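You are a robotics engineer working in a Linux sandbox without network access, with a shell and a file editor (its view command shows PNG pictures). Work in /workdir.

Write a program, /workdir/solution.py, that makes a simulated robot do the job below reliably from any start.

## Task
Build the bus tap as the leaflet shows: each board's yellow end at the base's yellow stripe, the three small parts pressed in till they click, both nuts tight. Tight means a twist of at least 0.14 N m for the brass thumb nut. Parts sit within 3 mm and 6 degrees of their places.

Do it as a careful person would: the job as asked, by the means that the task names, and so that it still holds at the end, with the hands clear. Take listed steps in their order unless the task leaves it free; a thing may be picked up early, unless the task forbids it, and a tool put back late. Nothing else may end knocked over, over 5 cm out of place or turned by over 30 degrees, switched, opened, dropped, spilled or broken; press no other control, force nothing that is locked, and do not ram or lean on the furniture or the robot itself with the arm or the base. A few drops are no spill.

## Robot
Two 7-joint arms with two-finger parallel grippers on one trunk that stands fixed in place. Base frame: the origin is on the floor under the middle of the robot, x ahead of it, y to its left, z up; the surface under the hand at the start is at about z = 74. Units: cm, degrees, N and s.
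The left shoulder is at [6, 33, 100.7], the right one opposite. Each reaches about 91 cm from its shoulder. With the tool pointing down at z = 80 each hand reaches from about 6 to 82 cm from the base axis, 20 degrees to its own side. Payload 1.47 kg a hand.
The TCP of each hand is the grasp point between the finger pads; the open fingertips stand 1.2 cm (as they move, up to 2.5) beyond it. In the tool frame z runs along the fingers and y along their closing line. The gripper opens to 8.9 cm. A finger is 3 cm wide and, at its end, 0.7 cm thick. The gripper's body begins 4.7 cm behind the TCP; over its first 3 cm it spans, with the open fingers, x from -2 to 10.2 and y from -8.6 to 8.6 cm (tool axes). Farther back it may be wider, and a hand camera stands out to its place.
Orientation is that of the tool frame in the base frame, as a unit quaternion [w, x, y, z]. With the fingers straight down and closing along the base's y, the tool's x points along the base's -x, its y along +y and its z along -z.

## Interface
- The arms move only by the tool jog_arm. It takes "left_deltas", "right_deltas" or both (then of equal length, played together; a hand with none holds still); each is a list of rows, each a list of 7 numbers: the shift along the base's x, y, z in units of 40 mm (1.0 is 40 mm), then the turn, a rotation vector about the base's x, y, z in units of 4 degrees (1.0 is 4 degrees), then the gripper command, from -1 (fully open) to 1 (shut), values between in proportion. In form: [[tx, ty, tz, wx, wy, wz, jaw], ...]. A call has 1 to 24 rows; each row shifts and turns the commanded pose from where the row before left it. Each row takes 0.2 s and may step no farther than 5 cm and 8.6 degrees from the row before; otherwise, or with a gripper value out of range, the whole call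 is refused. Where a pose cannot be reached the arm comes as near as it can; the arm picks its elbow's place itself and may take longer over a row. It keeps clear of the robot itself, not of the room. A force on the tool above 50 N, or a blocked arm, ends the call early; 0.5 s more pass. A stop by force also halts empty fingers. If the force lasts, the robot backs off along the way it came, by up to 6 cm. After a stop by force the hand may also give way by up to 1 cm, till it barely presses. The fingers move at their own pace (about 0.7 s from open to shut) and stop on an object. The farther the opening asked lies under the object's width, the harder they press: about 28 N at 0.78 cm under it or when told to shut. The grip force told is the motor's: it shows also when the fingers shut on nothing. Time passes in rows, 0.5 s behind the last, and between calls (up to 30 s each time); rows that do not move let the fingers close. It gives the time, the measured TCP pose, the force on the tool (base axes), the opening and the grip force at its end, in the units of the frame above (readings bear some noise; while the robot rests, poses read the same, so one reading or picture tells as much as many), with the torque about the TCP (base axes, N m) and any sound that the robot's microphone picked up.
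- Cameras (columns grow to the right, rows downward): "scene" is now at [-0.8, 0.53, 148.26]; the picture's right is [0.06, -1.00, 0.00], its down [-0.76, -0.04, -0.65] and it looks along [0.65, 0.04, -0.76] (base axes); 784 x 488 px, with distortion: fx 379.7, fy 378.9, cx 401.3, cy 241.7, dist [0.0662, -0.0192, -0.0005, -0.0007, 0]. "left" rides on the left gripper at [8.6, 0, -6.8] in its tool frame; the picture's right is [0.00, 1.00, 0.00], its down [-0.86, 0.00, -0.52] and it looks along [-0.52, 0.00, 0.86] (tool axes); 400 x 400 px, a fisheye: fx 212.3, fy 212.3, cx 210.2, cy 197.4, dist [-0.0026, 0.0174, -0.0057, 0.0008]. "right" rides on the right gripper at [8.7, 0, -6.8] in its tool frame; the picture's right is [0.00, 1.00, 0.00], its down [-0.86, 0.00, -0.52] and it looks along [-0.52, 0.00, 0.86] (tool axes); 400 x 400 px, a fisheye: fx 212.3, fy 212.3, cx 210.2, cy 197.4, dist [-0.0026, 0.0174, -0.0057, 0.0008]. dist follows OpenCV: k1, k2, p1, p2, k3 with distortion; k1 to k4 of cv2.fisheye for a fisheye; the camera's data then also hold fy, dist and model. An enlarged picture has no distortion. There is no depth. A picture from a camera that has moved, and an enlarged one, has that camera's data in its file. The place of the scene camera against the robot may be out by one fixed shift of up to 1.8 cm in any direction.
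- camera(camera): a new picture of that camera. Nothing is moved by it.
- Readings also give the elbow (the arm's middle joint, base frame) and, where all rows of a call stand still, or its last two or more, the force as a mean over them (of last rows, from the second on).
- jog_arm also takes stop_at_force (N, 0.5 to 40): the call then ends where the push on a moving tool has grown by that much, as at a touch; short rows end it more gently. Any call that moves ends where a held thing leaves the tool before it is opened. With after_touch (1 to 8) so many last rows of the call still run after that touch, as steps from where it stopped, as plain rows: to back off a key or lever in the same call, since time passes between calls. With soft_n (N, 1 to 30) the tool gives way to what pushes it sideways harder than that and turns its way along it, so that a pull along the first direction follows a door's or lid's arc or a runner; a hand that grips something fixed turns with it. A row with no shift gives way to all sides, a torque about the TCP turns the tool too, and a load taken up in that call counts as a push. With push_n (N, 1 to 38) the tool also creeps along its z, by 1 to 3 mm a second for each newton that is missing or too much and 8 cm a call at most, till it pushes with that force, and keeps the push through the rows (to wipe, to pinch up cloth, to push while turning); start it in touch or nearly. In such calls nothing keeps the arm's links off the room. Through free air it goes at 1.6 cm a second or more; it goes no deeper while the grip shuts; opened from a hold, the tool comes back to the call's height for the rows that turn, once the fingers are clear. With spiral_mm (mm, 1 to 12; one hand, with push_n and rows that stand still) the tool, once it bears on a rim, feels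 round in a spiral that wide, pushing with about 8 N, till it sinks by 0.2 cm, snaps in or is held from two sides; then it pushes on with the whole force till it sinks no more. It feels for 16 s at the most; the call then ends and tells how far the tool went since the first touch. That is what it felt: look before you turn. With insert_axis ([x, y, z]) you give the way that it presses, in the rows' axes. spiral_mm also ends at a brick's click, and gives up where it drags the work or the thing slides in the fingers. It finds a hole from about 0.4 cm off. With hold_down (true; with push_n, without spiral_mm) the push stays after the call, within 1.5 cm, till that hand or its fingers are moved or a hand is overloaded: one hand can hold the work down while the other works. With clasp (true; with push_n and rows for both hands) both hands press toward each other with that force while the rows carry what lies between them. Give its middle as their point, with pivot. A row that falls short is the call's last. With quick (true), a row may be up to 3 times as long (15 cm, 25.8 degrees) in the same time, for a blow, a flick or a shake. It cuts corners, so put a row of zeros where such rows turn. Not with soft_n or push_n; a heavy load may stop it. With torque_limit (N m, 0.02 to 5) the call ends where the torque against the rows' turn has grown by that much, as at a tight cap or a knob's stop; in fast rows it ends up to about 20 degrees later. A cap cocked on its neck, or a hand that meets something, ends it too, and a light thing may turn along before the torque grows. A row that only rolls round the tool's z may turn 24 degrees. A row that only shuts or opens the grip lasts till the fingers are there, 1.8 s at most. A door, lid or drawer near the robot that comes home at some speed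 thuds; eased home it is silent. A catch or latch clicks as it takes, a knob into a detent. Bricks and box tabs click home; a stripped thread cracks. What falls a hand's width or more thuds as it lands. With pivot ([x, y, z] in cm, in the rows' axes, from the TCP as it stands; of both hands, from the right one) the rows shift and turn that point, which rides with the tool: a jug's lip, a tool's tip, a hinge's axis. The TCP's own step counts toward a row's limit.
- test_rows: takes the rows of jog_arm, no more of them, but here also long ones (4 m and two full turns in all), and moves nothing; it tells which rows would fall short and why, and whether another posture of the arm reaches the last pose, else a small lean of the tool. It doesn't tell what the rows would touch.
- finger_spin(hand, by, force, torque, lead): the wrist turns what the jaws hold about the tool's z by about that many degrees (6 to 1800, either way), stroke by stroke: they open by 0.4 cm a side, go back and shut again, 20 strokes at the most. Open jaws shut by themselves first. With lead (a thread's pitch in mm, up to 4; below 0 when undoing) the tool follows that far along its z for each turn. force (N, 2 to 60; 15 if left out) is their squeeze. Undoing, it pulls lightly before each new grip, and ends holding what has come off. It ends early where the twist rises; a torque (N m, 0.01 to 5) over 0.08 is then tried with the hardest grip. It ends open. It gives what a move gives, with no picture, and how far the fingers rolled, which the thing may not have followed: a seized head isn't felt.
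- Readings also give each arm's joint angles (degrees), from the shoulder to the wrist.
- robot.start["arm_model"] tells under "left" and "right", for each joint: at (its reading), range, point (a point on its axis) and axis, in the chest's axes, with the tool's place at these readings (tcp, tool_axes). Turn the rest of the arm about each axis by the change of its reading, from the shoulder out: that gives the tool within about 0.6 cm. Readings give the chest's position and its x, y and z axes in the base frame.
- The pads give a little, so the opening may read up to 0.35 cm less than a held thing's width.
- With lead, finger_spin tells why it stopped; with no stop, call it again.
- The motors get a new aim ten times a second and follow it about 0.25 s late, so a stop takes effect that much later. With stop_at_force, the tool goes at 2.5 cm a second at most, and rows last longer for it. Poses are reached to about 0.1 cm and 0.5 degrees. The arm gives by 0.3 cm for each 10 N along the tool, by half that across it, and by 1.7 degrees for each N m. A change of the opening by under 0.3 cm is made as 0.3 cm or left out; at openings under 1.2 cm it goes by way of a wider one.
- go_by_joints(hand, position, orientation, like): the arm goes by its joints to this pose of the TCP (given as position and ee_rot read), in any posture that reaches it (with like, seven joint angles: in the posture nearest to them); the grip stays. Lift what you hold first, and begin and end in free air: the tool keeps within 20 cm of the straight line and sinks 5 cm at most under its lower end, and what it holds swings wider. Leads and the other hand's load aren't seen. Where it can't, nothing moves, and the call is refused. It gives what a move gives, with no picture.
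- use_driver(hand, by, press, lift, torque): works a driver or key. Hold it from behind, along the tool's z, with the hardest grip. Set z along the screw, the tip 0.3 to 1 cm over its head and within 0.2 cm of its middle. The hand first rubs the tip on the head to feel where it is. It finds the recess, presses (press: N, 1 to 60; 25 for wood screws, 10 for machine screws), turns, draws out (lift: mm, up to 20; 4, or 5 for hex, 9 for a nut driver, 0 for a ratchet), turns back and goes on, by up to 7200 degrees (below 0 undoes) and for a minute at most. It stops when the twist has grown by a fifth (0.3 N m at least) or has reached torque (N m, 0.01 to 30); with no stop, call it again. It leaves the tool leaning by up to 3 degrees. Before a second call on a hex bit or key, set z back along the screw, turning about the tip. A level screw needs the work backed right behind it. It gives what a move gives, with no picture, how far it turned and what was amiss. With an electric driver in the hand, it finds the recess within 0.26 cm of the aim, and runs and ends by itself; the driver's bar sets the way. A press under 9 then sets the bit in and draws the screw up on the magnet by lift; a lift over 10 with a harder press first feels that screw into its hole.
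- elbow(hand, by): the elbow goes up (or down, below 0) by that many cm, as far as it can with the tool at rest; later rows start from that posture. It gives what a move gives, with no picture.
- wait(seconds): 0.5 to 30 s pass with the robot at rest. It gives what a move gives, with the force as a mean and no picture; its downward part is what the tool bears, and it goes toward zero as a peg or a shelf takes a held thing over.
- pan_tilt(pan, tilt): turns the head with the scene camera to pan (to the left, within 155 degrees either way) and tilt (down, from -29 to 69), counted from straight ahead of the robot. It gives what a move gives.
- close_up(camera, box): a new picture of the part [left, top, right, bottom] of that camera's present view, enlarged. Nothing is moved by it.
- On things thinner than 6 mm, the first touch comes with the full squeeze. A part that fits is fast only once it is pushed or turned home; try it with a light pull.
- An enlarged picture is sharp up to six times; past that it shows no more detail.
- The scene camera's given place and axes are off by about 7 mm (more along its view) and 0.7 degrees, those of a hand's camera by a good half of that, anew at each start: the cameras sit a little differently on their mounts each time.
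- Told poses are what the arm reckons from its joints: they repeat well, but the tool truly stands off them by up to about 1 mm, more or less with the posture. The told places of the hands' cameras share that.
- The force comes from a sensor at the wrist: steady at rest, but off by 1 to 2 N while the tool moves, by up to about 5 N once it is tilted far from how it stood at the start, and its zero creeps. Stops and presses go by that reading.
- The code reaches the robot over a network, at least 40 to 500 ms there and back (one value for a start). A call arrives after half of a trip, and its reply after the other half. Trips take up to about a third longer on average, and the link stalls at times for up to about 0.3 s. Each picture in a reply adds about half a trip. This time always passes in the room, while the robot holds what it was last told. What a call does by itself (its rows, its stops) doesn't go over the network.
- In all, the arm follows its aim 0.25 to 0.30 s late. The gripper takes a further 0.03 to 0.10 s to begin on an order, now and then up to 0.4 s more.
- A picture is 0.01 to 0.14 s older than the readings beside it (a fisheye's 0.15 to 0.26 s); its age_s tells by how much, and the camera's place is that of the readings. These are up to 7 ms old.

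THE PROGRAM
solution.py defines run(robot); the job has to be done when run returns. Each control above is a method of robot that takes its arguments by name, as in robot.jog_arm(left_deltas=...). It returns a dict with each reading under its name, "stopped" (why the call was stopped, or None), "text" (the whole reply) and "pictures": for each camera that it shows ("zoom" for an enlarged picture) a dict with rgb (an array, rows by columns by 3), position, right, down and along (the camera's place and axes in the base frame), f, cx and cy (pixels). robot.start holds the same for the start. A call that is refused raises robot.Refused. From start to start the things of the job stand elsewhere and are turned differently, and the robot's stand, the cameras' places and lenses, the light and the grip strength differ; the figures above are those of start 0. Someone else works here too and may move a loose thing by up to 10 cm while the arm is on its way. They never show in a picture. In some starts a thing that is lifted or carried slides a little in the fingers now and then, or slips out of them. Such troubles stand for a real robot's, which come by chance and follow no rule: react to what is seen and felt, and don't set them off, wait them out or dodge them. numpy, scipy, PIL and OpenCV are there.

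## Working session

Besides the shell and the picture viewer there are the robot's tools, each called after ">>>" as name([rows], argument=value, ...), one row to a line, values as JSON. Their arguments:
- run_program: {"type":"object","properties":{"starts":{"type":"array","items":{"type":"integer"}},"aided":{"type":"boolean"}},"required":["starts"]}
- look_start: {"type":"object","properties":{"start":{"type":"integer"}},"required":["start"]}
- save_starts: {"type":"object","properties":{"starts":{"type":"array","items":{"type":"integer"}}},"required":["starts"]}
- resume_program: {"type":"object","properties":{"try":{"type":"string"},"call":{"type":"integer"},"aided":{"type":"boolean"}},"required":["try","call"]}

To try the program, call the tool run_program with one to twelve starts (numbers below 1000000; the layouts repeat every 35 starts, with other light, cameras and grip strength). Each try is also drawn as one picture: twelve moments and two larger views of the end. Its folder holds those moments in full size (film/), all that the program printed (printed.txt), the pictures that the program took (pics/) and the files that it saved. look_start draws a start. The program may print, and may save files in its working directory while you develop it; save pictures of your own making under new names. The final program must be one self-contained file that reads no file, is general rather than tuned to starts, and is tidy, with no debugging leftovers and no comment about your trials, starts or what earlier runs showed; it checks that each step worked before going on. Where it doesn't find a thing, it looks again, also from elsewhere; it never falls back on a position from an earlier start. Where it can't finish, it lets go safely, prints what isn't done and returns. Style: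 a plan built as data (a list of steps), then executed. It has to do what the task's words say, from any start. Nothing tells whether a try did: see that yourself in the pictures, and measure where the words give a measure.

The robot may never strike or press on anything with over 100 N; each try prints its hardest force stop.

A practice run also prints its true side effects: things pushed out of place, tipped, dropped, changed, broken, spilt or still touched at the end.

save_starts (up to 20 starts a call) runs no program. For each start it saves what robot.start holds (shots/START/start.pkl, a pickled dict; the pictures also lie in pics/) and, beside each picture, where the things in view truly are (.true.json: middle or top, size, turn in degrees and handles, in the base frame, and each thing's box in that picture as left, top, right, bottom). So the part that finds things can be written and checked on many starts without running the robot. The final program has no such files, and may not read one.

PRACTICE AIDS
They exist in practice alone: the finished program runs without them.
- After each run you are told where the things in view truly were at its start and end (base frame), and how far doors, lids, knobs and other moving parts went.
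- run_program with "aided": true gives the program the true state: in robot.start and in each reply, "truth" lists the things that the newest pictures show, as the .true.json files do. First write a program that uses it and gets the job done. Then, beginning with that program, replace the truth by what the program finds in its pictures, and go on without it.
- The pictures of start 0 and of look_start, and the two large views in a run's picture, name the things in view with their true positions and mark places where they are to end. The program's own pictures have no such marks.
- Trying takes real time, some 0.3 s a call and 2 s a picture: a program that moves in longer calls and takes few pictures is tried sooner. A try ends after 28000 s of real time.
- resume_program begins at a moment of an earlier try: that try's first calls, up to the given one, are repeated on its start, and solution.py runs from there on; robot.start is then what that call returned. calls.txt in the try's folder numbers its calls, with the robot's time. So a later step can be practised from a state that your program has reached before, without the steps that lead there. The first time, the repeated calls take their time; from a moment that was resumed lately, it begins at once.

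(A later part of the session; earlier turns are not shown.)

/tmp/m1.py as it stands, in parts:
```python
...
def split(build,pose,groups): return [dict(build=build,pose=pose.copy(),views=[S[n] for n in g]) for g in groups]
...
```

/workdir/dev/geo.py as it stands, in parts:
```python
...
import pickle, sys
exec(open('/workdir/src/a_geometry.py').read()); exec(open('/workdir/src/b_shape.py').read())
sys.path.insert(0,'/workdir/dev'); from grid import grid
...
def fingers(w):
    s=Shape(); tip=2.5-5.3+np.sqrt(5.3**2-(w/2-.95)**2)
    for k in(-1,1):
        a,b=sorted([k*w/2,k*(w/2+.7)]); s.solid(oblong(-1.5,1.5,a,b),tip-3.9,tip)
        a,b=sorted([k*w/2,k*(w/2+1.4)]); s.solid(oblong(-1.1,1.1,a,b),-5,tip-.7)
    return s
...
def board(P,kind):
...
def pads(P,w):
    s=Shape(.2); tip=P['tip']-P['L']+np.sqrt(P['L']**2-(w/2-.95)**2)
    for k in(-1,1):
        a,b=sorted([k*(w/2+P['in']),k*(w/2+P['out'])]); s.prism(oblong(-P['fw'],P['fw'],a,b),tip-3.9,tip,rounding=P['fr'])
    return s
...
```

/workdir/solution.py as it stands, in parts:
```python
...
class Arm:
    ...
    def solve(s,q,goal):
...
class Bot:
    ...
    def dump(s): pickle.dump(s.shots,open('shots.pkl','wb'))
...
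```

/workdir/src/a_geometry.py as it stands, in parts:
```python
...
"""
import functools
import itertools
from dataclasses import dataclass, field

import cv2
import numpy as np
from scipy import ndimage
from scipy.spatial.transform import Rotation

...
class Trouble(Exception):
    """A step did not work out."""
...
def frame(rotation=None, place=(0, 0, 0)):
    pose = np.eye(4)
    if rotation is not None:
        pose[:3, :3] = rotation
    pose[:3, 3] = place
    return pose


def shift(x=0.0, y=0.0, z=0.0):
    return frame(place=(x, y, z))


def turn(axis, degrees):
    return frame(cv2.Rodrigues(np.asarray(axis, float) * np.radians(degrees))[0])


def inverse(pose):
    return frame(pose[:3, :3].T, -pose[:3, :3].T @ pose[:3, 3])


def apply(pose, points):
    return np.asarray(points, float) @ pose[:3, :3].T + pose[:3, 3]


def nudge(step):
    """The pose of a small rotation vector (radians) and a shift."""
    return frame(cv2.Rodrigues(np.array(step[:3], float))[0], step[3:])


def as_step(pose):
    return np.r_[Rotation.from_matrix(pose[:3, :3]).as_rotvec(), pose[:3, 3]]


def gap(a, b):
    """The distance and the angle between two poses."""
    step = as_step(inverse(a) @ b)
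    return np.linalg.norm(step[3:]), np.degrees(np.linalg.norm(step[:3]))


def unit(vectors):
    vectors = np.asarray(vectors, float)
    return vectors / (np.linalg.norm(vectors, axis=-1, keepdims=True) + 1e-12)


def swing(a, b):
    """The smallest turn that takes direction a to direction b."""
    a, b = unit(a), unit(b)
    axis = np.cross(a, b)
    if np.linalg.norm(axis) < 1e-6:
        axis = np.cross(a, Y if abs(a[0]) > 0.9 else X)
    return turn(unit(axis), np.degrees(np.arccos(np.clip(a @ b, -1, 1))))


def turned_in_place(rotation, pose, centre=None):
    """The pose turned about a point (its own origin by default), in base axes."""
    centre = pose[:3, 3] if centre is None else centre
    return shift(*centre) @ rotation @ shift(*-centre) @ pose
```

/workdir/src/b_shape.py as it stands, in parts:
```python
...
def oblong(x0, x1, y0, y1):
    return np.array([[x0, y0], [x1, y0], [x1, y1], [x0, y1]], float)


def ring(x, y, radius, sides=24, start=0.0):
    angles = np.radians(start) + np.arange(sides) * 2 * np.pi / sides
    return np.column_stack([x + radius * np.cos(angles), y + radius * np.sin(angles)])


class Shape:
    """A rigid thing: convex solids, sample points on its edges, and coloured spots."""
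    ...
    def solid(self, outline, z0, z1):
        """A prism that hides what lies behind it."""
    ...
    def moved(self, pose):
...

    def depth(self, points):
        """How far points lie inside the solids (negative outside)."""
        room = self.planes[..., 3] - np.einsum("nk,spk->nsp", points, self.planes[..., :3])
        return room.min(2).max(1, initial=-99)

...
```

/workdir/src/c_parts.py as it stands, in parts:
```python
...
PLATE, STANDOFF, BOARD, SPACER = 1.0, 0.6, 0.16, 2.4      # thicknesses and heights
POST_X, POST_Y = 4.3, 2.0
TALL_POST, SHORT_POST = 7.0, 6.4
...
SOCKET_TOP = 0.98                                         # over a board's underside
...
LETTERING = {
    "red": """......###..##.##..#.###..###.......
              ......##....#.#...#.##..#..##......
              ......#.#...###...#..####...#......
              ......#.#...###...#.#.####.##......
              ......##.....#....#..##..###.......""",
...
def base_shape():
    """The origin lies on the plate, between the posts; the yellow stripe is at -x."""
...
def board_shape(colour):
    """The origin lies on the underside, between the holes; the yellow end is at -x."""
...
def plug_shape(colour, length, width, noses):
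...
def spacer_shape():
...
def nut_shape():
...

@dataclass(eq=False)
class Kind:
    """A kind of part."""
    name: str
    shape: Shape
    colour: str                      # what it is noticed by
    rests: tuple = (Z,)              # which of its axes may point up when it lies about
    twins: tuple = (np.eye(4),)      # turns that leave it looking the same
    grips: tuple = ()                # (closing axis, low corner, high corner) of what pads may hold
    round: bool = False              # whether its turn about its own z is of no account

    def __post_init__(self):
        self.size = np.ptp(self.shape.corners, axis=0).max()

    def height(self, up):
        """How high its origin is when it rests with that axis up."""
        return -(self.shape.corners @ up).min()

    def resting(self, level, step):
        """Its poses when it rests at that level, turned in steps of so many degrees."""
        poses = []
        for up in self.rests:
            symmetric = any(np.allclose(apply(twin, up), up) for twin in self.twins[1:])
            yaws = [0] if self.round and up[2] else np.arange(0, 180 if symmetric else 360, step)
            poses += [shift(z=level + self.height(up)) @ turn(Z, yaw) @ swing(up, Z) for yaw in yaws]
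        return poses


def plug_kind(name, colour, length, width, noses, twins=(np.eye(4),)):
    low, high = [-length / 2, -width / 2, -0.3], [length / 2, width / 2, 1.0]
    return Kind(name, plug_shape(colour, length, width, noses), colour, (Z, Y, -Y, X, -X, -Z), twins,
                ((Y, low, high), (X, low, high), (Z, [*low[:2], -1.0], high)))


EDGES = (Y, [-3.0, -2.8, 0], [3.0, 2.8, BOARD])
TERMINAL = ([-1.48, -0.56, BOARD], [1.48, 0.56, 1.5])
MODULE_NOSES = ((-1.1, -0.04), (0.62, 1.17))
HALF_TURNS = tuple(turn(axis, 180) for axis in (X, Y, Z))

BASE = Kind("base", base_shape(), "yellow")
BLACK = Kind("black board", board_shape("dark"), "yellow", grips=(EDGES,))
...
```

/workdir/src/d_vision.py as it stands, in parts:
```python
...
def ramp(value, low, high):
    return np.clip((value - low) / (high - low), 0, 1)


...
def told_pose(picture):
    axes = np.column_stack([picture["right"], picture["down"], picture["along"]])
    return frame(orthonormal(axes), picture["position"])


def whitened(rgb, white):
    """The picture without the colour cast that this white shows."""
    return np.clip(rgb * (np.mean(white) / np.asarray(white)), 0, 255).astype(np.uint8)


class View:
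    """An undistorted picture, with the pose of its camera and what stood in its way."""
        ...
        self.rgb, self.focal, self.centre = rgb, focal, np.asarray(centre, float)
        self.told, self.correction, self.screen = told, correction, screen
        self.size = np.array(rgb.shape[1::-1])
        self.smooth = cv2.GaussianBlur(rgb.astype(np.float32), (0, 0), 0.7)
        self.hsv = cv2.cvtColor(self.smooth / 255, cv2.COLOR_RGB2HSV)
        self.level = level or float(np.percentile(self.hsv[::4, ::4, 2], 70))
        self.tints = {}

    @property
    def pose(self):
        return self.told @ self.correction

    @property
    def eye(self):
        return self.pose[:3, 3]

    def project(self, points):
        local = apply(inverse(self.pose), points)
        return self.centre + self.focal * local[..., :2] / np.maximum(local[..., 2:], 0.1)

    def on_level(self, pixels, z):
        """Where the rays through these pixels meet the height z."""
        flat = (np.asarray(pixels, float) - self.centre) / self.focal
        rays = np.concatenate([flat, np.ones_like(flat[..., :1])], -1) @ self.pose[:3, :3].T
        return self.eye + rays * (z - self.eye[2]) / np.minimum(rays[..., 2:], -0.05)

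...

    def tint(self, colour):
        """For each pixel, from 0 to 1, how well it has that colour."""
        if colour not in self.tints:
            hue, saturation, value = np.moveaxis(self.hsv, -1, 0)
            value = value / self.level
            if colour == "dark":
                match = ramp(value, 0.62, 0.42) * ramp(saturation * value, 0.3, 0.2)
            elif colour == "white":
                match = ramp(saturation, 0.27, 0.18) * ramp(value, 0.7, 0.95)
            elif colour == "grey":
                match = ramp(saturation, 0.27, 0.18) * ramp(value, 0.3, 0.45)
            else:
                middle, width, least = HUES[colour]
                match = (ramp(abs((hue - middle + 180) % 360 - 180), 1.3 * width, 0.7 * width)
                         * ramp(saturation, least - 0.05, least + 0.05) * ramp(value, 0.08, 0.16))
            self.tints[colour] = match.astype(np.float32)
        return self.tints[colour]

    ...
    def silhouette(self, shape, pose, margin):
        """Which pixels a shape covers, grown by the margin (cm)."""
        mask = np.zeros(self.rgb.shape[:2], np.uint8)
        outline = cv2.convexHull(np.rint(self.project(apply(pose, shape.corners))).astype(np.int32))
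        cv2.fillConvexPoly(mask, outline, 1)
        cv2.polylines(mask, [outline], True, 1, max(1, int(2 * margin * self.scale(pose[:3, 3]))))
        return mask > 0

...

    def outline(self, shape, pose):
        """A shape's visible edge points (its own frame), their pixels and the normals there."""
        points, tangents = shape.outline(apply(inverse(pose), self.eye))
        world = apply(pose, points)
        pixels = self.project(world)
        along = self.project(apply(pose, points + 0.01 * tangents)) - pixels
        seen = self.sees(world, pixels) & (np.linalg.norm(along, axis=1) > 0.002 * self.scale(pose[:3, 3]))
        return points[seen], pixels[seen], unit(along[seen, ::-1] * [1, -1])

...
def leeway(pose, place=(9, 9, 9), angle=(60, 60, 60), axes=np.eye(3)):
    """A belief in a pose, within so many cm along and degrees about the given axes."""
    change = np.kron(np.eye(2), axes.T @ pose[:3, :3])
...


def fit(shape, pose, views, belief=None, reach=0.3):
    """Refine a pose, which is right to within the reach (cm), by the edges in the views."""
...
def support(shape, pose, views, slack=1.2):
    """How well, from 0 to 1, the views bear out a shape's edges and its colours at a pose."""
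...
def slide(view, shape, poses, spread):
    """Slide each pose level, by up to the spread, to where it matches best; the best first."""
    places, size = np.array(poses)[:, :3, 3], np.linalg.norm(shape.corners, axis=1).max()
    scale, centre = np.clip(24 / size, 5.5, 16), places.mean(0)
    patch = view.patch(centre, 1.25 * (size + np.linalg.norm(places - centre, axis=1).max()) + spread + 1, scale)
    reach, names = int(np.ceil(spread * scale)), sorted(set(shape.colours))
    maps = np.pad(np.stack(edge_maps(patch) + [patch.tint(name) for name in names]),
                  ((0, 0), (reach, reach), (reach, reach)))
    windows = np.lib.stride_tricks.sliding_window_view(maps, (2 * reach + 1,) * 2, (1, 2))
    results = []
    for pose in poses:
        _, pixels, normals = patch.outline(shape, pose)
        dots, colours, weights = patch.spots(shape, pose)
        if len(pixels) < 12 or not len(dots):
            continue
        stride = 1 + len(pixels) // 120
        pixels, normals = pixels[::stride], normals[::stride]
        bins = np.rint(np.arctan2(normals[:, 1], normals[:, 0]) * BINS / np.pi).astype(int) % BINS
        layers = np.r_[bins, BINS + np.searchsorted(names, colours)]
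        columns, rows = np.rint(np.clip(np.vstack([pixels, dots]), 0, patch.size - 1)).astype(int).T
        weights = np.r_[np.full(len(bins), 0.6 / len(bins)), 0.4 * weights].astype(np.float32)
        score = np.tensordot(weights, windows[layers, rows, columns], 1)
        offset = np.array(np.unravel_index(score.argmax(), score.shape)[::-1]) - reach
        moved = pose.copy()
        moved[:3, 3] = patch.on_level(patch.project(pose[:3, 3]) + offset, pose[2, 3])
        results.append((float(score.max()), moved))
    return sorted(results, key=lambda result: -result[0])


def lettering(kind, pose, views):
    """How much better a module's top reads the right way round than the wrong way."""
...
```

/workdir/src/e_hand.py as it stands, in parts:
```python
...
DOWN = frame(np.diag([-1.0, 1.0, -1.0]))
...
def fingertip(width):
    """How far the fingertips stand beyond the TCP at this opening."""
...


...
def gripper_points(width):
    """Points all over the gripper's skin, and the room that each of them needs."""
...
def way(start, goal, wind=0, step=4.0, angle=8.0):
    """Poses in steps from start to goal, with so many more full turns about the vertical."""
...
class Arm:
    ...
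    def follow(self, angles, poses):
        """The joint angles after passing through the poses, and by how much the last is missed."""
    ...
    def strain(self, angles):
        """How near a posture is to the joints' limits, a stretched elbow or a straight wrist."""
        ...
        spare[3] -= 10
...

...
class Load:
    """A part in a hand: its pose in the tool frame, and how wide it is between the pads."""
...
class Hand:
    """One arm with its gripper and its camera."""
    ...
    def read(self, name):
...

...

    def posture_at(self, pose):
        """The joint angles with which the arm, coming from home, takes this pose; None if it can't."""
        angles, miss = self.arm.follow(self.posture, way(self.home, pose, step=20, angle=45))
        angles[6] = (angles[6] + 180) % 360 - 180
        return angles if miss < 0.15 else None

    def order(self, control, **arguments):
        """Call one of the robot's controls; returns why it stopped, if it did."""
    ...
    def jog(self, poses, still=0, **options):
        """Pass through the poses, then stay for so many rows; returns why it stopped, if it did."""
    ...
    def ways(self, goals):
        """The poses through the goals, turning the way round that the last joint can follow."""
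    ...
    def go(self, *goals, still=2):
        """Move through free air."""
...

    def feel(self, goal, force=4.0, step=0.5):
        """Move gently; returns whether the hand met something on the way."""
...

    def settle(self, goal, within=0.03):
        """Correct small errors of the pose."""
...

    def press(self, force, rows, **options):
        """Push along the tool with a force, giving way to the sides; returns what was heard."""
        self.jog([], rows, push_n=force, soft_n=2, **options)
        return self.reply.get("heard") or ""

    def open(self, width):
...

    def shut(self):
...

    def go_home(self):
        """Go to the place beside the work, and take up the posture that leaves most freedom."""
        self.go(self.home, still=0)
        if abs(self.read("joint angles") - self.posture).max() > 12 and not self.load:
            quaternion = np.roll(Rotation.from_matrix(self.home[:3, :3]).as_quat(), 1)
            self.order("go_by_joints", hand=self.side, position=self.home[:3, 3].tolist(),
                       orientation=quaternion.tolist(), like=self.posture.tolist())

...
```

View /tmp/g.png

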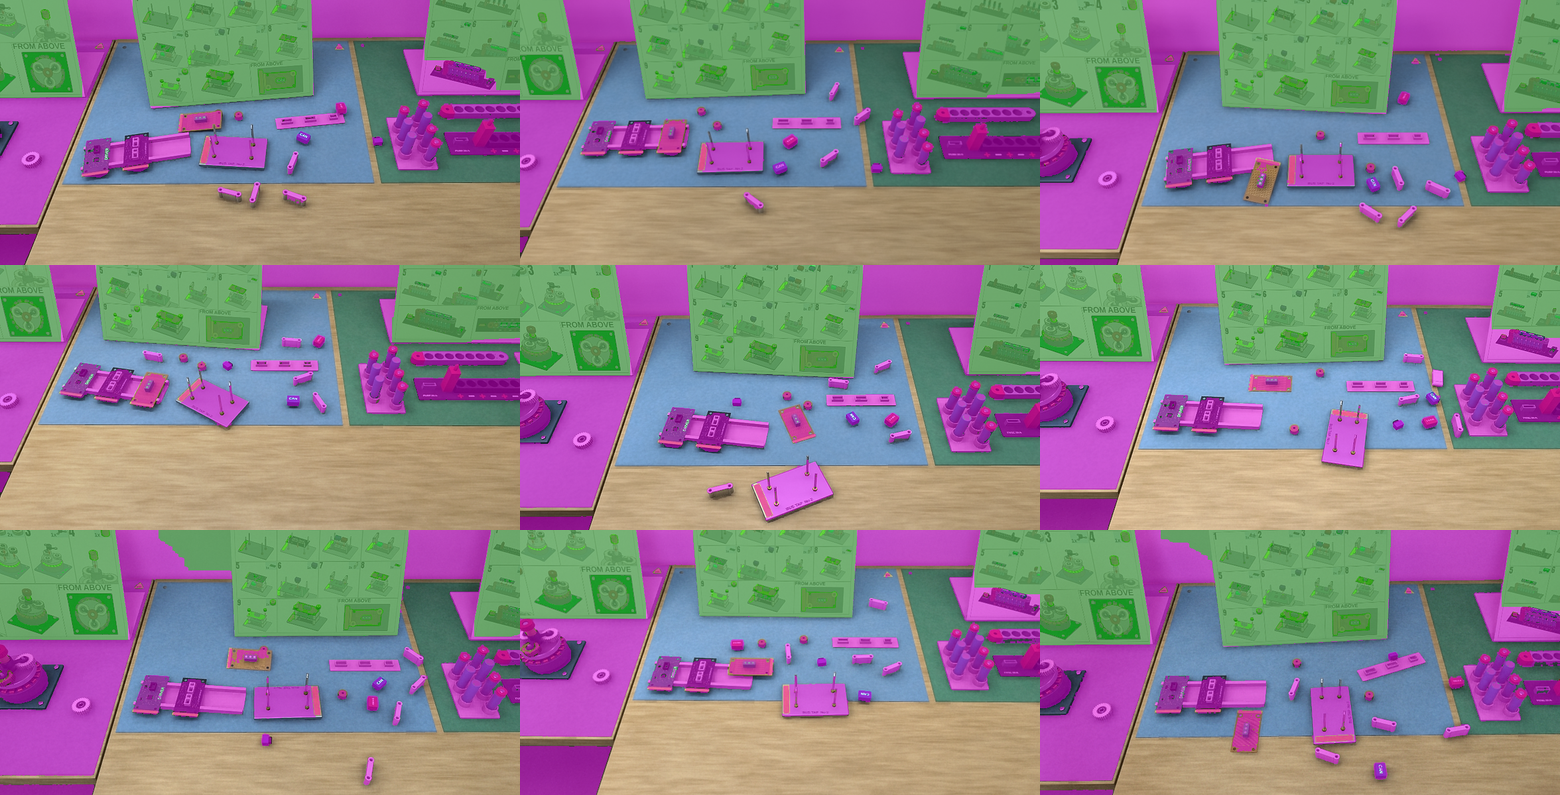

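```bash
cd /workdir; for r in 017 018 019 020 021; do echo == $r; sed -n '/^def run/,$p' runs/${r}_start1/solution.py | cut -c1-260; grep -i "spin\|##" runs/${r}_start1/log.txt | cut -c1-420 | head -12; done 2>&1 | head -120
```

```text
== 017
def run(robot):
    b=Bot(robot); h='right'
    for i in range(36):
        r=b.rows(h,[[0,0,0,0,0,-.5,1]]+[[0]*6+[1]]*3); 
        if i%4==3: tr(b,'base'); tr(b,'nut',(55.8,-5.3)); say(b,round(np.degrees(np.arctan2(*b.pose(h)[1::-1,0])),1))
        if abs(r[h+'_wrist_torque'][2])>.9 or r.get('heard'): break
## bus tap base [54.0, -1.3, 78.2] -92.0 0
## brass thumb nut [55.9, -5.7, 81.9] 37.0 0
## -128.9
## bus tap base [54.0, -1.7, 78.3] -92.0 1
## brass thumb nut [55.8, -6.0, 82.0] 34.0 1
## -131.2
## bus tap base [54.0, -2.2, 78.4] -93.0 1
## brass thumb nut [55.8, -6.5, 82.1] 32.0 1
## -133.7
## bus tap base [54.0, -2.8, 78.6] -94.0 3
## brass thumb nut [55.8, -7.0, 82.4] 29.0 3
## -136.8
== 018
def run(robot):
    b=Bot(robot); h='right'; b.jaw[h]=.3
    b.rows(h,[[0,0,0,0,0,5,.3]]*8)
    N=tr(b,'nut',(55.8,-5.3)); T=P(*N[:3,3],-20)@shift(0,0,2.2)@DOWN; b.move(h,T); b.move(h,T); b.grip(h,0); say(b,b.last[h+'_joint angles'])
    r=b.rows(h,[[0,0,0,0,0,-1.5,1]]*24,torque_limit=.05); say(b,b.last[h+'_joint angles'])
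    if not r['stopped']: r=b.rows(h,[[0,0,0,0,0,-1,1]]*15,torque_limit=.05)
    for i in range(32):
        r=b.rows(h,[[0,0,0,0,0,-.5,1]]+[[0]*6+[1]]*3); 
        if i%4==3: tr(b,'base'); tr(b,'nut',(55.8,-5.3)); say(b,round(np.degrees(np.arctan2(*b.pose(h)[1::-1,0])),1),b.last[h+'_joint angles'])
        if abs(r[h+'_wrist_torque'][2])>.9 or r.get('heard'): break
## brass thumb nut [55.8, -5.5, 81.9] 164.0 0
## [151.8, -69.3, -95.2, 97.7, -70.0, 82.2, -92.9]
## [154.4, -55.7, -107.1, 98.9, -57.0, 70.8, 46.5]
## bus tap base [53.8, -1.1, 78.2] -91.0 0
## brass thumb nut [55.7, -5.5, 81.8] -47.0 0
## -52.2 [158.6, -47.9, -115.6, 99.4, -48.0, 65.1, 110.4]
## bus tap base [53.8, -1.1, 78.2] -91.0 0
## brass thumb nut [55.7, -5.4, 81.8] -55.0 0
## -60.0 [159.1, -47.1, -116.6, 99.4, -46.9, 64.4, 117.6]
## bus tap base [53.8, -1.0, 78.2] -91.0 0
## brass thumb nut [55.7, -5.3, 81.8] -63.0 0
## -67.8 [159.7, -46.3, -117.7, 99.5, -45.7, 63.8, 124.9]
== 019
def run(robot):
    b=Bot(robot); h='right'; b.grip(h,3.3)
    b.rows(h,[[0,0,0,0,0,5.8,b.jaw[h]]]*12); say(b,b.last[h+'_joint angles'],b.last[h+'_elbow'])
    b.note(h,robot.elbow(hand=h,by=15)); say(b,b.last[h+'_joint angles'],b.last[h+'_elbow'],b.last['text'][-200:])
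    N=tr(b,'nut',(55.8,-5.3)); T=P(*N[:3,3],-10)@shift(0,0,2.2)@DOWN; b.move(h,T); b.move(h,T); b.grip(h,0); say(b,b.last[h+'_joint angles'])
    r=b.rows(h,[[0,0,0,0,0,-2.2,1]]*24,torque_limit=.05); say(b,b.last[h+'_joint angles'])
    for i in range(32):
        r=b.rows(h,[[0,0,0,0,0,-.75,1]]+[[0]*6+[1]]*3); 
        if i%4==3: tr(b,'base'); tr(b,'nut',(55.8,-5.3)); say(b,round(np.degrees(np.arctan2(*b.pose(h)[1::-1,0])),1),b.last[h+'_joint angles'])
        if abs(r[h+'_wrist_torque'][2])>.9 or r.get('heard'): break
## [151.7, -69.9, -94.7, 97.4, -70.2, 82.8, -103.4] [32.8, -41.49, 110.4]
## [171.4, -35.3, -135.5, 101.0, -28.8, 56.0, -123.2] [26.28, -32.39, 122.51] 
## brass thumb nut [55.8, -5.4, 81.8] -102.0 0
## [170.4, -36.6, -133.7, 100.6, -31.2, 56.9, -121.0]
## [164.2, -40.8, -125.5, 100.6, -38.3, 59.0, 43.3]
## bus tap base [53.8, -1.1, 78.2] -91.0 0
## brass thumb nut [55.7, -5.4, 81.8] 85.0 0
## -2.1 [164.4, -40.5, -125.8, 100.7, -38.0, 58.8, 55.0]
## bus tap base [53.8, -1.1, 78.2] -91.0 0
## brass thumb nut [55.7, -5.4, 81.8] 73.0 0
## -14.3 [164.7, -40.2, -126.3, 100.8, -37.7, 58.6, 66.9]
## bus tap base [53.8, -1.1, 78.2] -91.0 0
== 020
def run(robot):
    b=Bot(robot); h='right'; b.grip(h,3.3)
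    b.rows(h,[[0,0,0,0,0,5.8,b.jaw[h]]]*10)
    for tq in (.14,.18,.22,.26,.3,.4,.5,.7):
        r=b.note(h,robot.finger_spin(hand=h,by=120,force=60,torque=tq,lead=.8),f'spin {tq}'); say(b,r['text'][r['text'].find('fingers rolled'):].replace('\n','; '),r[h+'_joint angles'])
        tr(b,'base'); tr(b,'nut',(55.8,-5.3))
spin 0.14 t 668.7 right [55.81, -5.49, 83.94] F [-0.2, 0.3, 0.4] T [-0.05, -0.02, 0.0] w 3.16 0.0 the twist at the wrist rose to the torque asked for {'right_mean force': [-0.27, 0.44, 0.39], 'fingers rolled': 1.0, 'strokes': 2} 
## fingers rolled: 1.0; strokes: 2; stopped: the twist at the wrist rose to the torque asked for [152.6, -65.3, -98.9, 97.5, -65.8, 78.8, -79.1]
## bus tap base [53.9, -1.1, 78.2] -92.0 0
## brass thumb nut [55.7, -5.4, 81.8] 22.0 0
spin 0.18 t 683.3 right [55.8, -5.46, 83.94] F [-0.4, 0.4, 0.4] T [-0.07, -0.06, 0.0] w 3.13 0.0 the twist at the wrist rose to the torque asked for {'right_mean force': [-0.39, 0.44, 0.48], 'fingers rolled': 15.0, 'strokes': 2} 
## fingers rolled: 15.0; strokes: 2; stopped: the twist at the wrist rose to the torque asked for [152.8, -63.4, -100.5, 97.9, -64.1, 76.9, -61.7]
## bus tap base [53.9, -1.1, 78.2] -92.0 0
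## brass thumb nut [55.7, -5.4, 81.8] 22.0 0
spin 0.22 t 696.9 right [55.8, -5.45, 83.94] F [-0.2, 0.3, 0.5] T [-0.05, -0.02, 0.0] w 3.13 0.0 the twist at the wrist rose to the torque asked for {'right_mean force': [-0.27, 0.49, 0.51], 'fingers rolled': 1.0, 'strokes': 2} 
## fingers rolled: 1.0; strokes: 2; stopped: the twist at the wrist rose to the torque asked for [152.9, -62.8, -101.0, 98.0, -63.5, 76.3, -56.9]
## bus tap base [53.9, -1.1, 78.2] -92.0 0
## brass thumb nut [55.7, -5.4, 81.8] 18.0 0
== 021
def run(robot):
    b=Bot(robot); h='right'; C=[b.pose(h)]; L=open('acc.txt','w')
    def rep(w):
        e=b.pose(h); print(w,b.last['clock'],((e[:3,3]-C[0][:3,3])*10).round(1),Rotation.from_matrix(e[:3,:3]@C[0][:3,:3].T).as_rotvec(degrees=True).round(2),file=L,flush=True)
    def go(T,w,rest=2,step=4,**k):
        ps=[C[0]]+way(C[0],T,0,step); C[0]=T
        rows=[[*((q[:3,3]-a[:3,3])/4),*(Rotation.from_matrix(q[:3,:3]@a[:3,:3].T).as_rotvec(degrees=True)/4),b.jaw[h]] for a,q in zip(ps,ps[1:])]
        b.rows(h,rows+[[0]*6+[b.jaw[h]]]*rest,**k); rep(w)
    def wait(t): b.last=robot.wait(seconds=t); rep('  wait')
    for yaw in(-90,-200):
        go(P(54,-3,95,yaw)@DOWN,'far'); wait(.5); wait(1); wait(3)
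        go(shift(0,0,-6)@C[0],'down 6'); wait(1); wait(3)
        for d in((.03,0,0),(.03,0,0),(.1,0,0),(-.03,0,0),(-.1,0,0),(0,.05,0),(0,.05,0),(0,-.1,0),(0,0,-.3),(0,0,-.3),(0,0,-.3)): go(shift(*d)@C[0],d)
        go(shift(0,0,.9)@C[0],'up'); go(shift(0,0,-.9)@C[0],'slow down',step=.1); wait(1)
    b.move(h,P(40,-40,105,-45)@DOWN); print(b.last[h+'_joint angles'],file=L)
    for like in([54,-44,-46,126,-30,88,-117],[20,-30,-10,126,-10,80,-130]):
        t=b.last['clock']; q=Rotation.from_matrix((turn(Z,-45)@DOWN)[:3,:3]).as_quat()
        r=robot.go_by_joints(hand=h,position=[40,-40,105],orientation=[q[3],*q[:3]],like=like); b.last=r; print(r[h+'_joint angles'],r[h+'_elbow'],r[h+'_position'],r['clock']-t,r['text'][r['text'].find('head pan'):],file=L)
    r=robot.elbow(hand=h,by=20); print(r[h+'_joint angles'],r[h+'_elbow'],file=L)
```

```bash
cd /workdir; for r in 015 016; do echo == $r; sed -n '/^def run/,$p' runs/${r}_start1/solution.py | cut -c1-260; cat runs/${r}_start1/log.txt | cut -c1-330 | head -24; done 2>&1 | head -70
```

```text
== 015
def run(robot):
    b=Bot(robot); h='right'
    for i in range(6):
        r=b.note(h,robot.finger_spin(hand=h,by=1080,force=15,torque=0.2,lead=0.8),'spin'); say(b,r['text'][r['text'].find('head pan'):]); say(b,r[h+'_ee_rot'])
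        truth(b,'base','nut'); b.zoom(h,apply(b.pose(h),[0,0,2.5]),3,f'spin{i}')
        if r['stopped']: break
spin t 416.8 right [55.83, -5.51, 84.91] F [-0.5, 0.4, 0.3] T [-0.06, -0.05, 0.01] w 3.13 0.1  {'right_mean force': [-0.5, 0.43, 0.33], 'fingers rolled': 1080.0, 'strokes': 7} 
## head pan, tilt: [8.5, 57.8]
fingers rolled: 1080.0
strokes: 7
## [-0.006, 1.0, -0.004, 0.0]
    bus tap base [53.8, -1.1, 78.2] -90.0 0 [74.2, 82.2]
    brass thumb nut [62.9, 2.7, 74.9] -33.0 0 [74.2, 75.6]
    brass thumb nut [55.8, -5.4, 82.1] -11.0 0 [81.4, 82.8]
spin t 477.9 right [55.79, -5.6, 84.79] F [-0.4, 0.4, 0.3] T [-0.06, -0.05, 0.0] w 3.13 0.0  {'right_mean force': [-0.41, 0.39, 0.41], 'fingers rolled': 1010.0, 'strokes': 7} 
## head pan, tilt: [8.5, 57.8]
fingers rolled: 1010.0
strokes: 7
## [0.005, -0.57, 0.822, 0.002]
    bus tap base [53.8, -1.1, 78.2] -91.0 0 [74.2, 82.2]
    brass thumb nut [62.9, 2.7, 74.9] -33.0 0 [74.2, 75.6]
    brass thumb nut [55.7, -5.4, 81.8] 56.0 0 [81.1, 82.5]
spin t 521.2 right [55.87, -5.57, 84.65] F [-0.4, 0.5, 0.5] T [-0.07, -0.03, 0.0] w 3.13 0.0 the twist at the wrist rose to the torque asked for {'right_mean force': [-0.25, 0.45, 0.46], 'fingers rolled': 386.0, 'strokes': 5} 
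## head pan, tilt: [8.5, 57.8]
fingers rolled: 386.0
strokes: 5
stopped: the twist at the wrist rose to the torque asked for
## [-0.006, 0.681, 0.733, 0.002]
    bus tap base [53.9, -1.0, 78.2] -92.0 0 [74.2, 82.2]
    brass thumb nut [62.9, 2.7, 74.9] -33.0 0 [74.2, 75.6]
== 016
def run(robot):
    b=Bot(robot); h='right'
    for i in range(6):
        r=b.note(h,robot.finger_spin(hand=h,by=330,force=15,torque=0.06,lead=2),'spin'); 
        tr(b,'nut',(55.8,-5.3))
        if r['stopped']: break
    say(b,r['text'])
    b.grip(h,0)
    for i in range(30):
        r=b.rows(h,[[0,0,0,0,0,-1.,1]]+[[0]*6+[1]]*3); truth(b,'base','nut') if i%2 else 0
        if abs(r[h+'_wrist_torque'][2])>.6 or r.get('heard'): break
spin t 370.6 right [55.82, -5.5, 85.0] F [-0.5, 0.3, 0.6] T [-0.06, -0.06, 0.0] w 3.13 0.1  {'right_mean force': [-0.49, 0.36, 0.33], 'fingers rolled': 330.0, 'strokes': 3} 
## brass thumb nut [55.8, -5.3, 82.2] 18.0 0
spin t 398.6 right [55.93, -5.43, 84.97] F [-0.4, 0.1, 0.0] T [-0.03, -0.03, 0.0] w 3.13 0.1  {'right_mean force': [-0.43, 0.2, -0.04], 'fingers rolled': 330.0, 'strokes': 4} 
## brass thumb nut [55.8, -5.4, 82.2] 47.0 0
spin t 417.6 right [55.82, -5.53, 84.88] F [-0.4, 0.6, 0.1] T [-0.09, -0.04, 0.01] w 3.13 0.0  {'right_mean force': [-0.54, 0.1, 0.39], 'fingers rolled': 330.0, 'strokes': 3} 
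## brass thumb nut [55.8, -5.4, 82.1] 76.0 0
spin t 444.5 right [55.92, -5.66, 84.88] F [-0.4, 0.5, 0.4] T [-0.08, -0.04, 0.0] w 3.13 0.0  {'right_mean force': [-0.53, 0.34, 0.36], 'fingers rolled': 330.0, 'strokes': 3} 
## brass thumb nut [55.8, -5.4, 82.0] 105.0 0
spin t 471.5 right [55.88, -5.58, 84.76] F [-0.3, 0.4, 0.5] T [-0.07, -0.04, 0.01] w 3.13 0.1  {'right_mean force': [-0.39, 0.1, 0.92], 'fingers rolled': 330.0, 'strokes': 3} 
## brass thumb nut [55.8, -5.5, 81.9] 134.0 0
spin t 497.8 right [55.88, -5.62, 84.66] F [-0.4, 0.3, 0.2] T [-0.05, -0.04, 0.01] w 3.13 0.1  {'right_mean force': [-0.37, 0.45, 0.38], 'fingers rolled': 330.0, 'strokes': 3} 
## brass thumb nut [55.8, -5.5, 81.9] 164.0 0
## clock: 497.8
left_position: [40.11, 39.97, 105.09]
left_ee_rot: [0.001, -0.384, 0.923, 0.0]
left_contact_force: [0.2, -0.4, 0.3]
left_mean force: [0.07, -0.49, 0.15]
left_wrist_torque: [0.04, 0.04, -0.01]
left_width: 1.8
left_grasp_force: 0.0
left_joint angles: [30.9, -31.8, -32.8, 127.2, -16.8, 80.6, -129.8]
left_elbow: [-2.61, 41.51, 127.91]
right_position: [55.88, -5.62, 84.66]
right_ee_rot: [-0.014, 1.0, -0.013, 0.005]
```

```bash
cd /workdir; python3 - <<'E'
s=open('src/a_geometry.py').read()
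s=s.replace('''import functools
import itertools
from dataclasses import dataclass, field
''','''import copy
import functools
import itertools
from dataclasses import dataclass
''').replace('from scipy import ndimage\n','from scipy import ndimage, optimize\n')
s=s.replace('''def turned_in_place(''','''def angle_between(a, b):
    return np.degrees(np.arccos(np.clip(unit(a) @ unit(b), -1, 1)))


def turned_in_place(''').replace("turn(unit(axis), np.degrees(np.arccos(np.clip(a @ b, -1, 1))))","turn(unit(axis), angle_between(a, b))")
open('src/a_geometry.py','w').write(s)

s=open('src/b_shape.py').read()
a=s.index('    def depth('); b=s.index('    def outline(')
s=s[:a]+'''    def tops(self, places):
        """How high the solids reach over these (x, y) places."""
        room = self.planes[..., 3] - np.einsum("nk,spk->nsp", places, self.planes[..., :2])
        slope = self.planes[..., 2] + 1e-9
        high = np.where(slope > 0, room / slope, np.inf).min(2)
        low = np.where(slope < 0, room / slope, -np.inf).max(2)
        return np.where(low < high, high, 0).max(1)

'''+s[b:]
open('src/b_shape.py','w').write(s)

s=open('src/c_parts.py').read()
a=s.index('@dataclass(eq=False)')
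s=s[:a]+'''@dataclass(eq=False)
class Kind:
    """A kind of part."""
    name: str
    shape: Shape
    colour: str                      # what it is noticed by
    holds: tuple = ()                # (closing axis, low corner, high corner); it is fitted by the first
    rests: tuple = (Z,)              # which of its axes may point up when it lies about
    twins: tuple = (np.eye(4),)      # turns that leave it the same
    ledge: float = 0.0               # how high over its underside the fingertips have to stay
    round: bool = False              # whether its turn about its own z is of no account

    def __post_init__(self):
        self.size = np.ptp(self.shape.corners, axis=0).max()

    def height(self, up):
        """How high its origin is when it rests with that axis up."""
        return -(self.shape.corners @ up).min()

    def resting(self, level, step, ups=None):
        """Its poses when it rests at that level, turned in steps of so many degrees."""
        poses = []
        for up in ups or self.rests:
            alike = sum(np.allclose(apply(twin, up), up) for twin in self.twins)
            poses += [shift(z=level + self.height(up)) @ turn(Z, yaw) @ swing(up, Z)
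                      for yaw in np.arange(0, 360 / alike, step)]
        return poses

    def tidied(self, pose):
        """Of the poses that look the same, the one with a resting axis most nearly up; and that axis."""
        if self.round:
            pose = pose @ turn(Z, np.degrees(np.arctan2(pose[2, 1], pose[2, 0])))
        return max(((pose @ twin, up) for twin in self.twins for up in self.rests),
                   key=lambda pair: pair[0][2, :3] @ pair[1])


def board_kind(name, colour, noticed_by, x0, x1, half_width, top):
    block = [x0, -half_width, BOARD], [x1, half_width, top]
    return Kind(name, board_shape(colour), noticed_by, ((Y, *block), (X, *block)), ledge=BOARD + 0.05)


def plug_kind(name, colour, length, width, noses, twins=(np.eye(4),)):
    low, high = [-length / 2, -width / 2, -0.3], [length / 2, width / 2, 1.0]
    return Kind(name, plug_shape(colour, length, width, noses), colour,
                ((Y, low, high), (X, low, high)), (Z, Y, -Y, X, -X, -Z), twins)


MODULE_NOSES = ((-1.1, -0.04), (0.62, 1.17))

BASE = Kind("base", base_shape(), "yellow")
BLACK = board_kind("black board", "dark", "yellow", -3.21, 3.09, 0.64, SOCKET_TOP)
GREEN = board_kind("green board", "green", "green", 0.43, 2.55, 0.64, SOCKET_TOP)
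BROWN = board_kind("brown board", "brown", "green", -1.48, 1.48, 0.56, 1.5)
BLUE = plug_kind("blue module", "blue", 2.8, 2.0, MODULE_NOSES)
RED = plug_kind("red module", "red", 2.8, 2.0, MODULE_NOSES)
PURPLE = plug_kind("purple plug", "purple", 2.0, 1.3, ((-0.72, 0.72),), (np.eye(4), turn(Z, 180)))
BAR = Kind("spacer", spacer_shape(), "white",
           ((Y, [-0.5, -2.59, -0.5], [0.5, 2.59, 1.2]), (X, [-0.48, -1.5, -0.9], [0.48, 1.5, 1.2])),
           (Z, X), (np.eye(4), *(turn(axis, 180) for axis in (X, Y, Z))))
NUT = Kind("nut", nut_shape(), "brass", ((Y, [-0.9, -1.03, -0.7], [0.9, 1.03, 0.7]),), (Z, X),
           tuple(turn(Z, yaw) @ turn(X, flip) for flip in (0, 180) for yaw in range(0, 360, 30)), round=True)


'''
open('src/c_parts.py','w').write(s)

s=open('src/d_vision.py').read()
s=s.replace('''    def tint(self, colour):''','''    def past(self, shape):
        """The same view, knowing that this shape is in the way as well."""
        view = copy.copy(self)
        view.screen = shape if self.screen is None else self.screen + shape
        return view

    def tint(self, colour):''')
s=s.replace('''to where it matches best; the best first."""''','''to where it matches best; returns scores and poses."""''')
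s=s.replace('''        if len(pixels) < 12 or not len(dots):
            continue
''','''        if len(pixels) < 12 or not len(dots):
            results.append((0.0, pose))
            continue
''')
s=s.replace('''    return sorted(results, key=lambda result: -result[0])
''','''    return results


def search(shape, poses, views, spread):
    """Slide the poses in every view and put them where the views agree; the best come first."""
    results = []
    for pose, slid in zip(poses, zip(*(slide(view, shape, poses, spread) for view in views))):
        scores, places = [score for score, _ in slid], [moved[:3, 3] for _, moved in slid]
        rays = [unit(place - view.eye) for place, view in zip(places, views)]
        across = [np.eye(3) - np.outer(ray, ray) for ray in rays] + [0.01 * np.outer(Z, Z)]
        place = np.linalg.solve(sum(across), sum(a @ p for a, p in zip(across, [*places, pose[:3, 3]])))
        miss = sum(np.linalg.norm(a @ (p - place)) for a, p in zip(across, places))
        results.append((np.mean(scores) - 0.1 * miss, frame(pose[:3, :3], place)))
    return sorted(results, key=lambda result: -result[0])
''')
s=s.rstrip('\n')+'''


def merit(kind, pose, views):
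    """How convincing, up to about 1, it is that the kind lies at the pose."""
    edges, colours = support(kind.shape, pose, views)
    reading = lettering(kind, pose, views) / len(views) if kind.colour in LETTERING else 0
    return 0.7 * edges + 0.3 * colours + 0.2 * reading


def refit(kind, pose, views, table, reach=0.2):
    """Refine the pose of a loose part; if it lies about level on the table, it is taken to."""
    pose, up = kind.tidied(fit(kind.shape, pose, views, leeway(pose, (1, 1, 0.5), (10, 10, 20)), reach))
    upward = apply(frame(pose[:3, :3]), up)
    if angle_between(upward, Z) < 1 + 12 / kind.size and kind.holds:
        level = turned_in_place(swing(upward, Z), pose)
        if abs(level[2, 3] - table - kind.height(up)) < 0.4:
            level[2, 3] = table + kind.height(up)
        pose = fit(kind.shape, pose, views, leeway(level, (1, 1, 0.1), (0.5, 0.5, 20)), 0.1)
    return pose


def recognise(kind, views, place, table, spread):
    """The merit and the pose of the kind's best match near a place, however it rests or leans."""
    resting = [shift(*place[:2]) @ pose for pose in kind.resting(table, 10)]
    guesses = []
    for _, pose in search(kind.shape, resting, views, spread):
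        if len(guesses) < 4 and all(gap(pose, other)[1] > 25 for other in guesses):
            guesses.append(pose)
    tilts = [turn([*axis, 0], tilt) for tilt in (10, 20, 30) for axis in ring(0, 0, 1, 8)]
    for pose in guesses[:3]:
        leaning = [turned_in_place(tilt, pose) for tilt in tilts]
        guesses.append(search(kind.shape, leaning, views, 0.6 + 0.1 * kind.size)[0][1])
    poses = [refit(kind, pose, views, table, 0.2 + 0.03 * kind.size) for pose in guesses]
    return max(((merit(kind, pose, views), pose) for pose in poses), key=lambda result: result[0])


def camera_correction(views, poses):
    """From where one thing seems to lie in each view: the camera's mounting error, and the true pose."""
    def errors(values):
        correction, pose = nudge(values[:6]), poses[0] @ nudge(values[6:])
        steps = [as_step(inverse(pose) @ view.told @ correction @ inverse(view.pose) @ seen)
                 for view, seen in zip(views, poses)]
        return np.r_[(np.array(steps) / np.repeat([0.004, 0.05], 3)).ravel(), values[:6] / np.repeat([0.012, 0.4], 3)]

    values = optimize.least_squares(errors, np.zeros(12), loss="soft_l1", x_scale="jac").x
    return nudge(values[:6]), poses[0] @ nudge(values[6:])


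'''
open('src/d_vision.py','w').write(s)
E
cat > src/f_table.py <<'E'
# ---------------------------------------------------------------- what stands on the table

CELL, CORNER, CELLS = 0.25, np.array([15.0, -70.0]), (380, 580)
GRID = CORNER + CELL * np.moveaxis(np.indices(CELLS), 0, -1)
WORK_AREA = oblong(30, 98, -48, 54)
LOW_CLUTTER, BATTERY_HEIGHT, LEAFLET_HEIGHT = 2.6, 8.0, 27.0


def disc(radius):
    return cv2.getStructuringElement(cv2.MORPH_ELLIPSE, (2 * int(radius) + 1,) * 2)


def under(heights, points):
    """A height map's values under the points."""
    cells = np.clip(np.rint((points[..., :2] - CORNER) / CELL).astype(int), 0, np.array(CELLS) - 1)
    return heights[cells[..., 0], cells[..., 1]]


def from_above(view, mask, z, outside=0):
    """A picture's mask as it falls on the grid at the height z."""
    plane = inverse(view.pose)[:3] @ [[0, CELL, CORNER[0]], [CELL, 0, CORNER[1]], [0, 0, z], [0, 0, 1]]
    lens = np.array([[view.focal, 0, view.centre[0]], [0, view.focal, view.centre[1]], [0, 0, 1]])
    flat = cv2.warpPerspective(mask.astype(np.uint8), lens @ plane, CELLS[::-1], borderValue=outside,
                               flags=cv2.INTER_NEAREST | cv2.WARP_INVERSE_MAP)
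    return flat > 0


def hull(view, mask, table):
    """For each cell, how high a thing could stand there that stays within the mask."""
    standing, heights = from_above(view, mask, table + 0.3), np.zeros(CELLS, np.float32)
    for level in np.arange(0.3, BATTERY_HEIGHT, 0.4):
        standing &= from_above(view, mask, table + level, outside=1)
        heights[standing] = level + 0.3
    return heights


class Head:
    """The head camera, whose errors are learnt from places that the hand cameras measured."""

    def __init__(self, robot):
        self.robot, self.correction, self.white, self.landmarks = robot, np.eye(4), None, []
        robot.pan_tilt(pan=0, tilt=52)
        self.picture = robot.camera(camera="scene")["pictures"]["scene"]
        self.told = told_pose(self.picture)

    def look(self, outline, z):
        """An enlarged picture of a stretch of the table."""
        local = apply(inverse(self.told @ self.correction), np.c_[outline, np.full(len(outline), z)])
        pixels = [self.picture["cx"], self.picture["cy"]] + self.picture["f"] * local[:, :2] / local[:, 2:]
        pixels = np.clip(pixels, 0, self.picture["rgb"].shape[1::-1])
        box = [int(edge) for edge in (*pixels.min(0), *pixels.max(0))]
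        picture = self.robot.close_up(camera="scene", box=box)["pictures"]["zoom"]
        lens = picture["f"], (picture["cx"], picture["cy"]), told_pose(picture), self.correction
        if self.white is None:
            sheets = leaflets(View(picture["rgb"], *lens), z)
            self.white = np.percentile(picture["rgb"][sheets], 75, axis=0) if sheets.any() else np.ones(3)
        return View(whitened(picture["rgb"], self.white), *lens)

    def learn(self, view, seemed, measured):
        """Take in that what seemed to lie at one place in the view lies at another."""
        self.landmarks.append((unit(apply(inverse(view.pose), seemed)), measured))
        rays, places = map(np.array, zip(*self.landmarks))

        def errors(step):
            misses = unit(apply(inverse(self.told @ nudge(step)), places)) - rays
            misses[-1] *= 2
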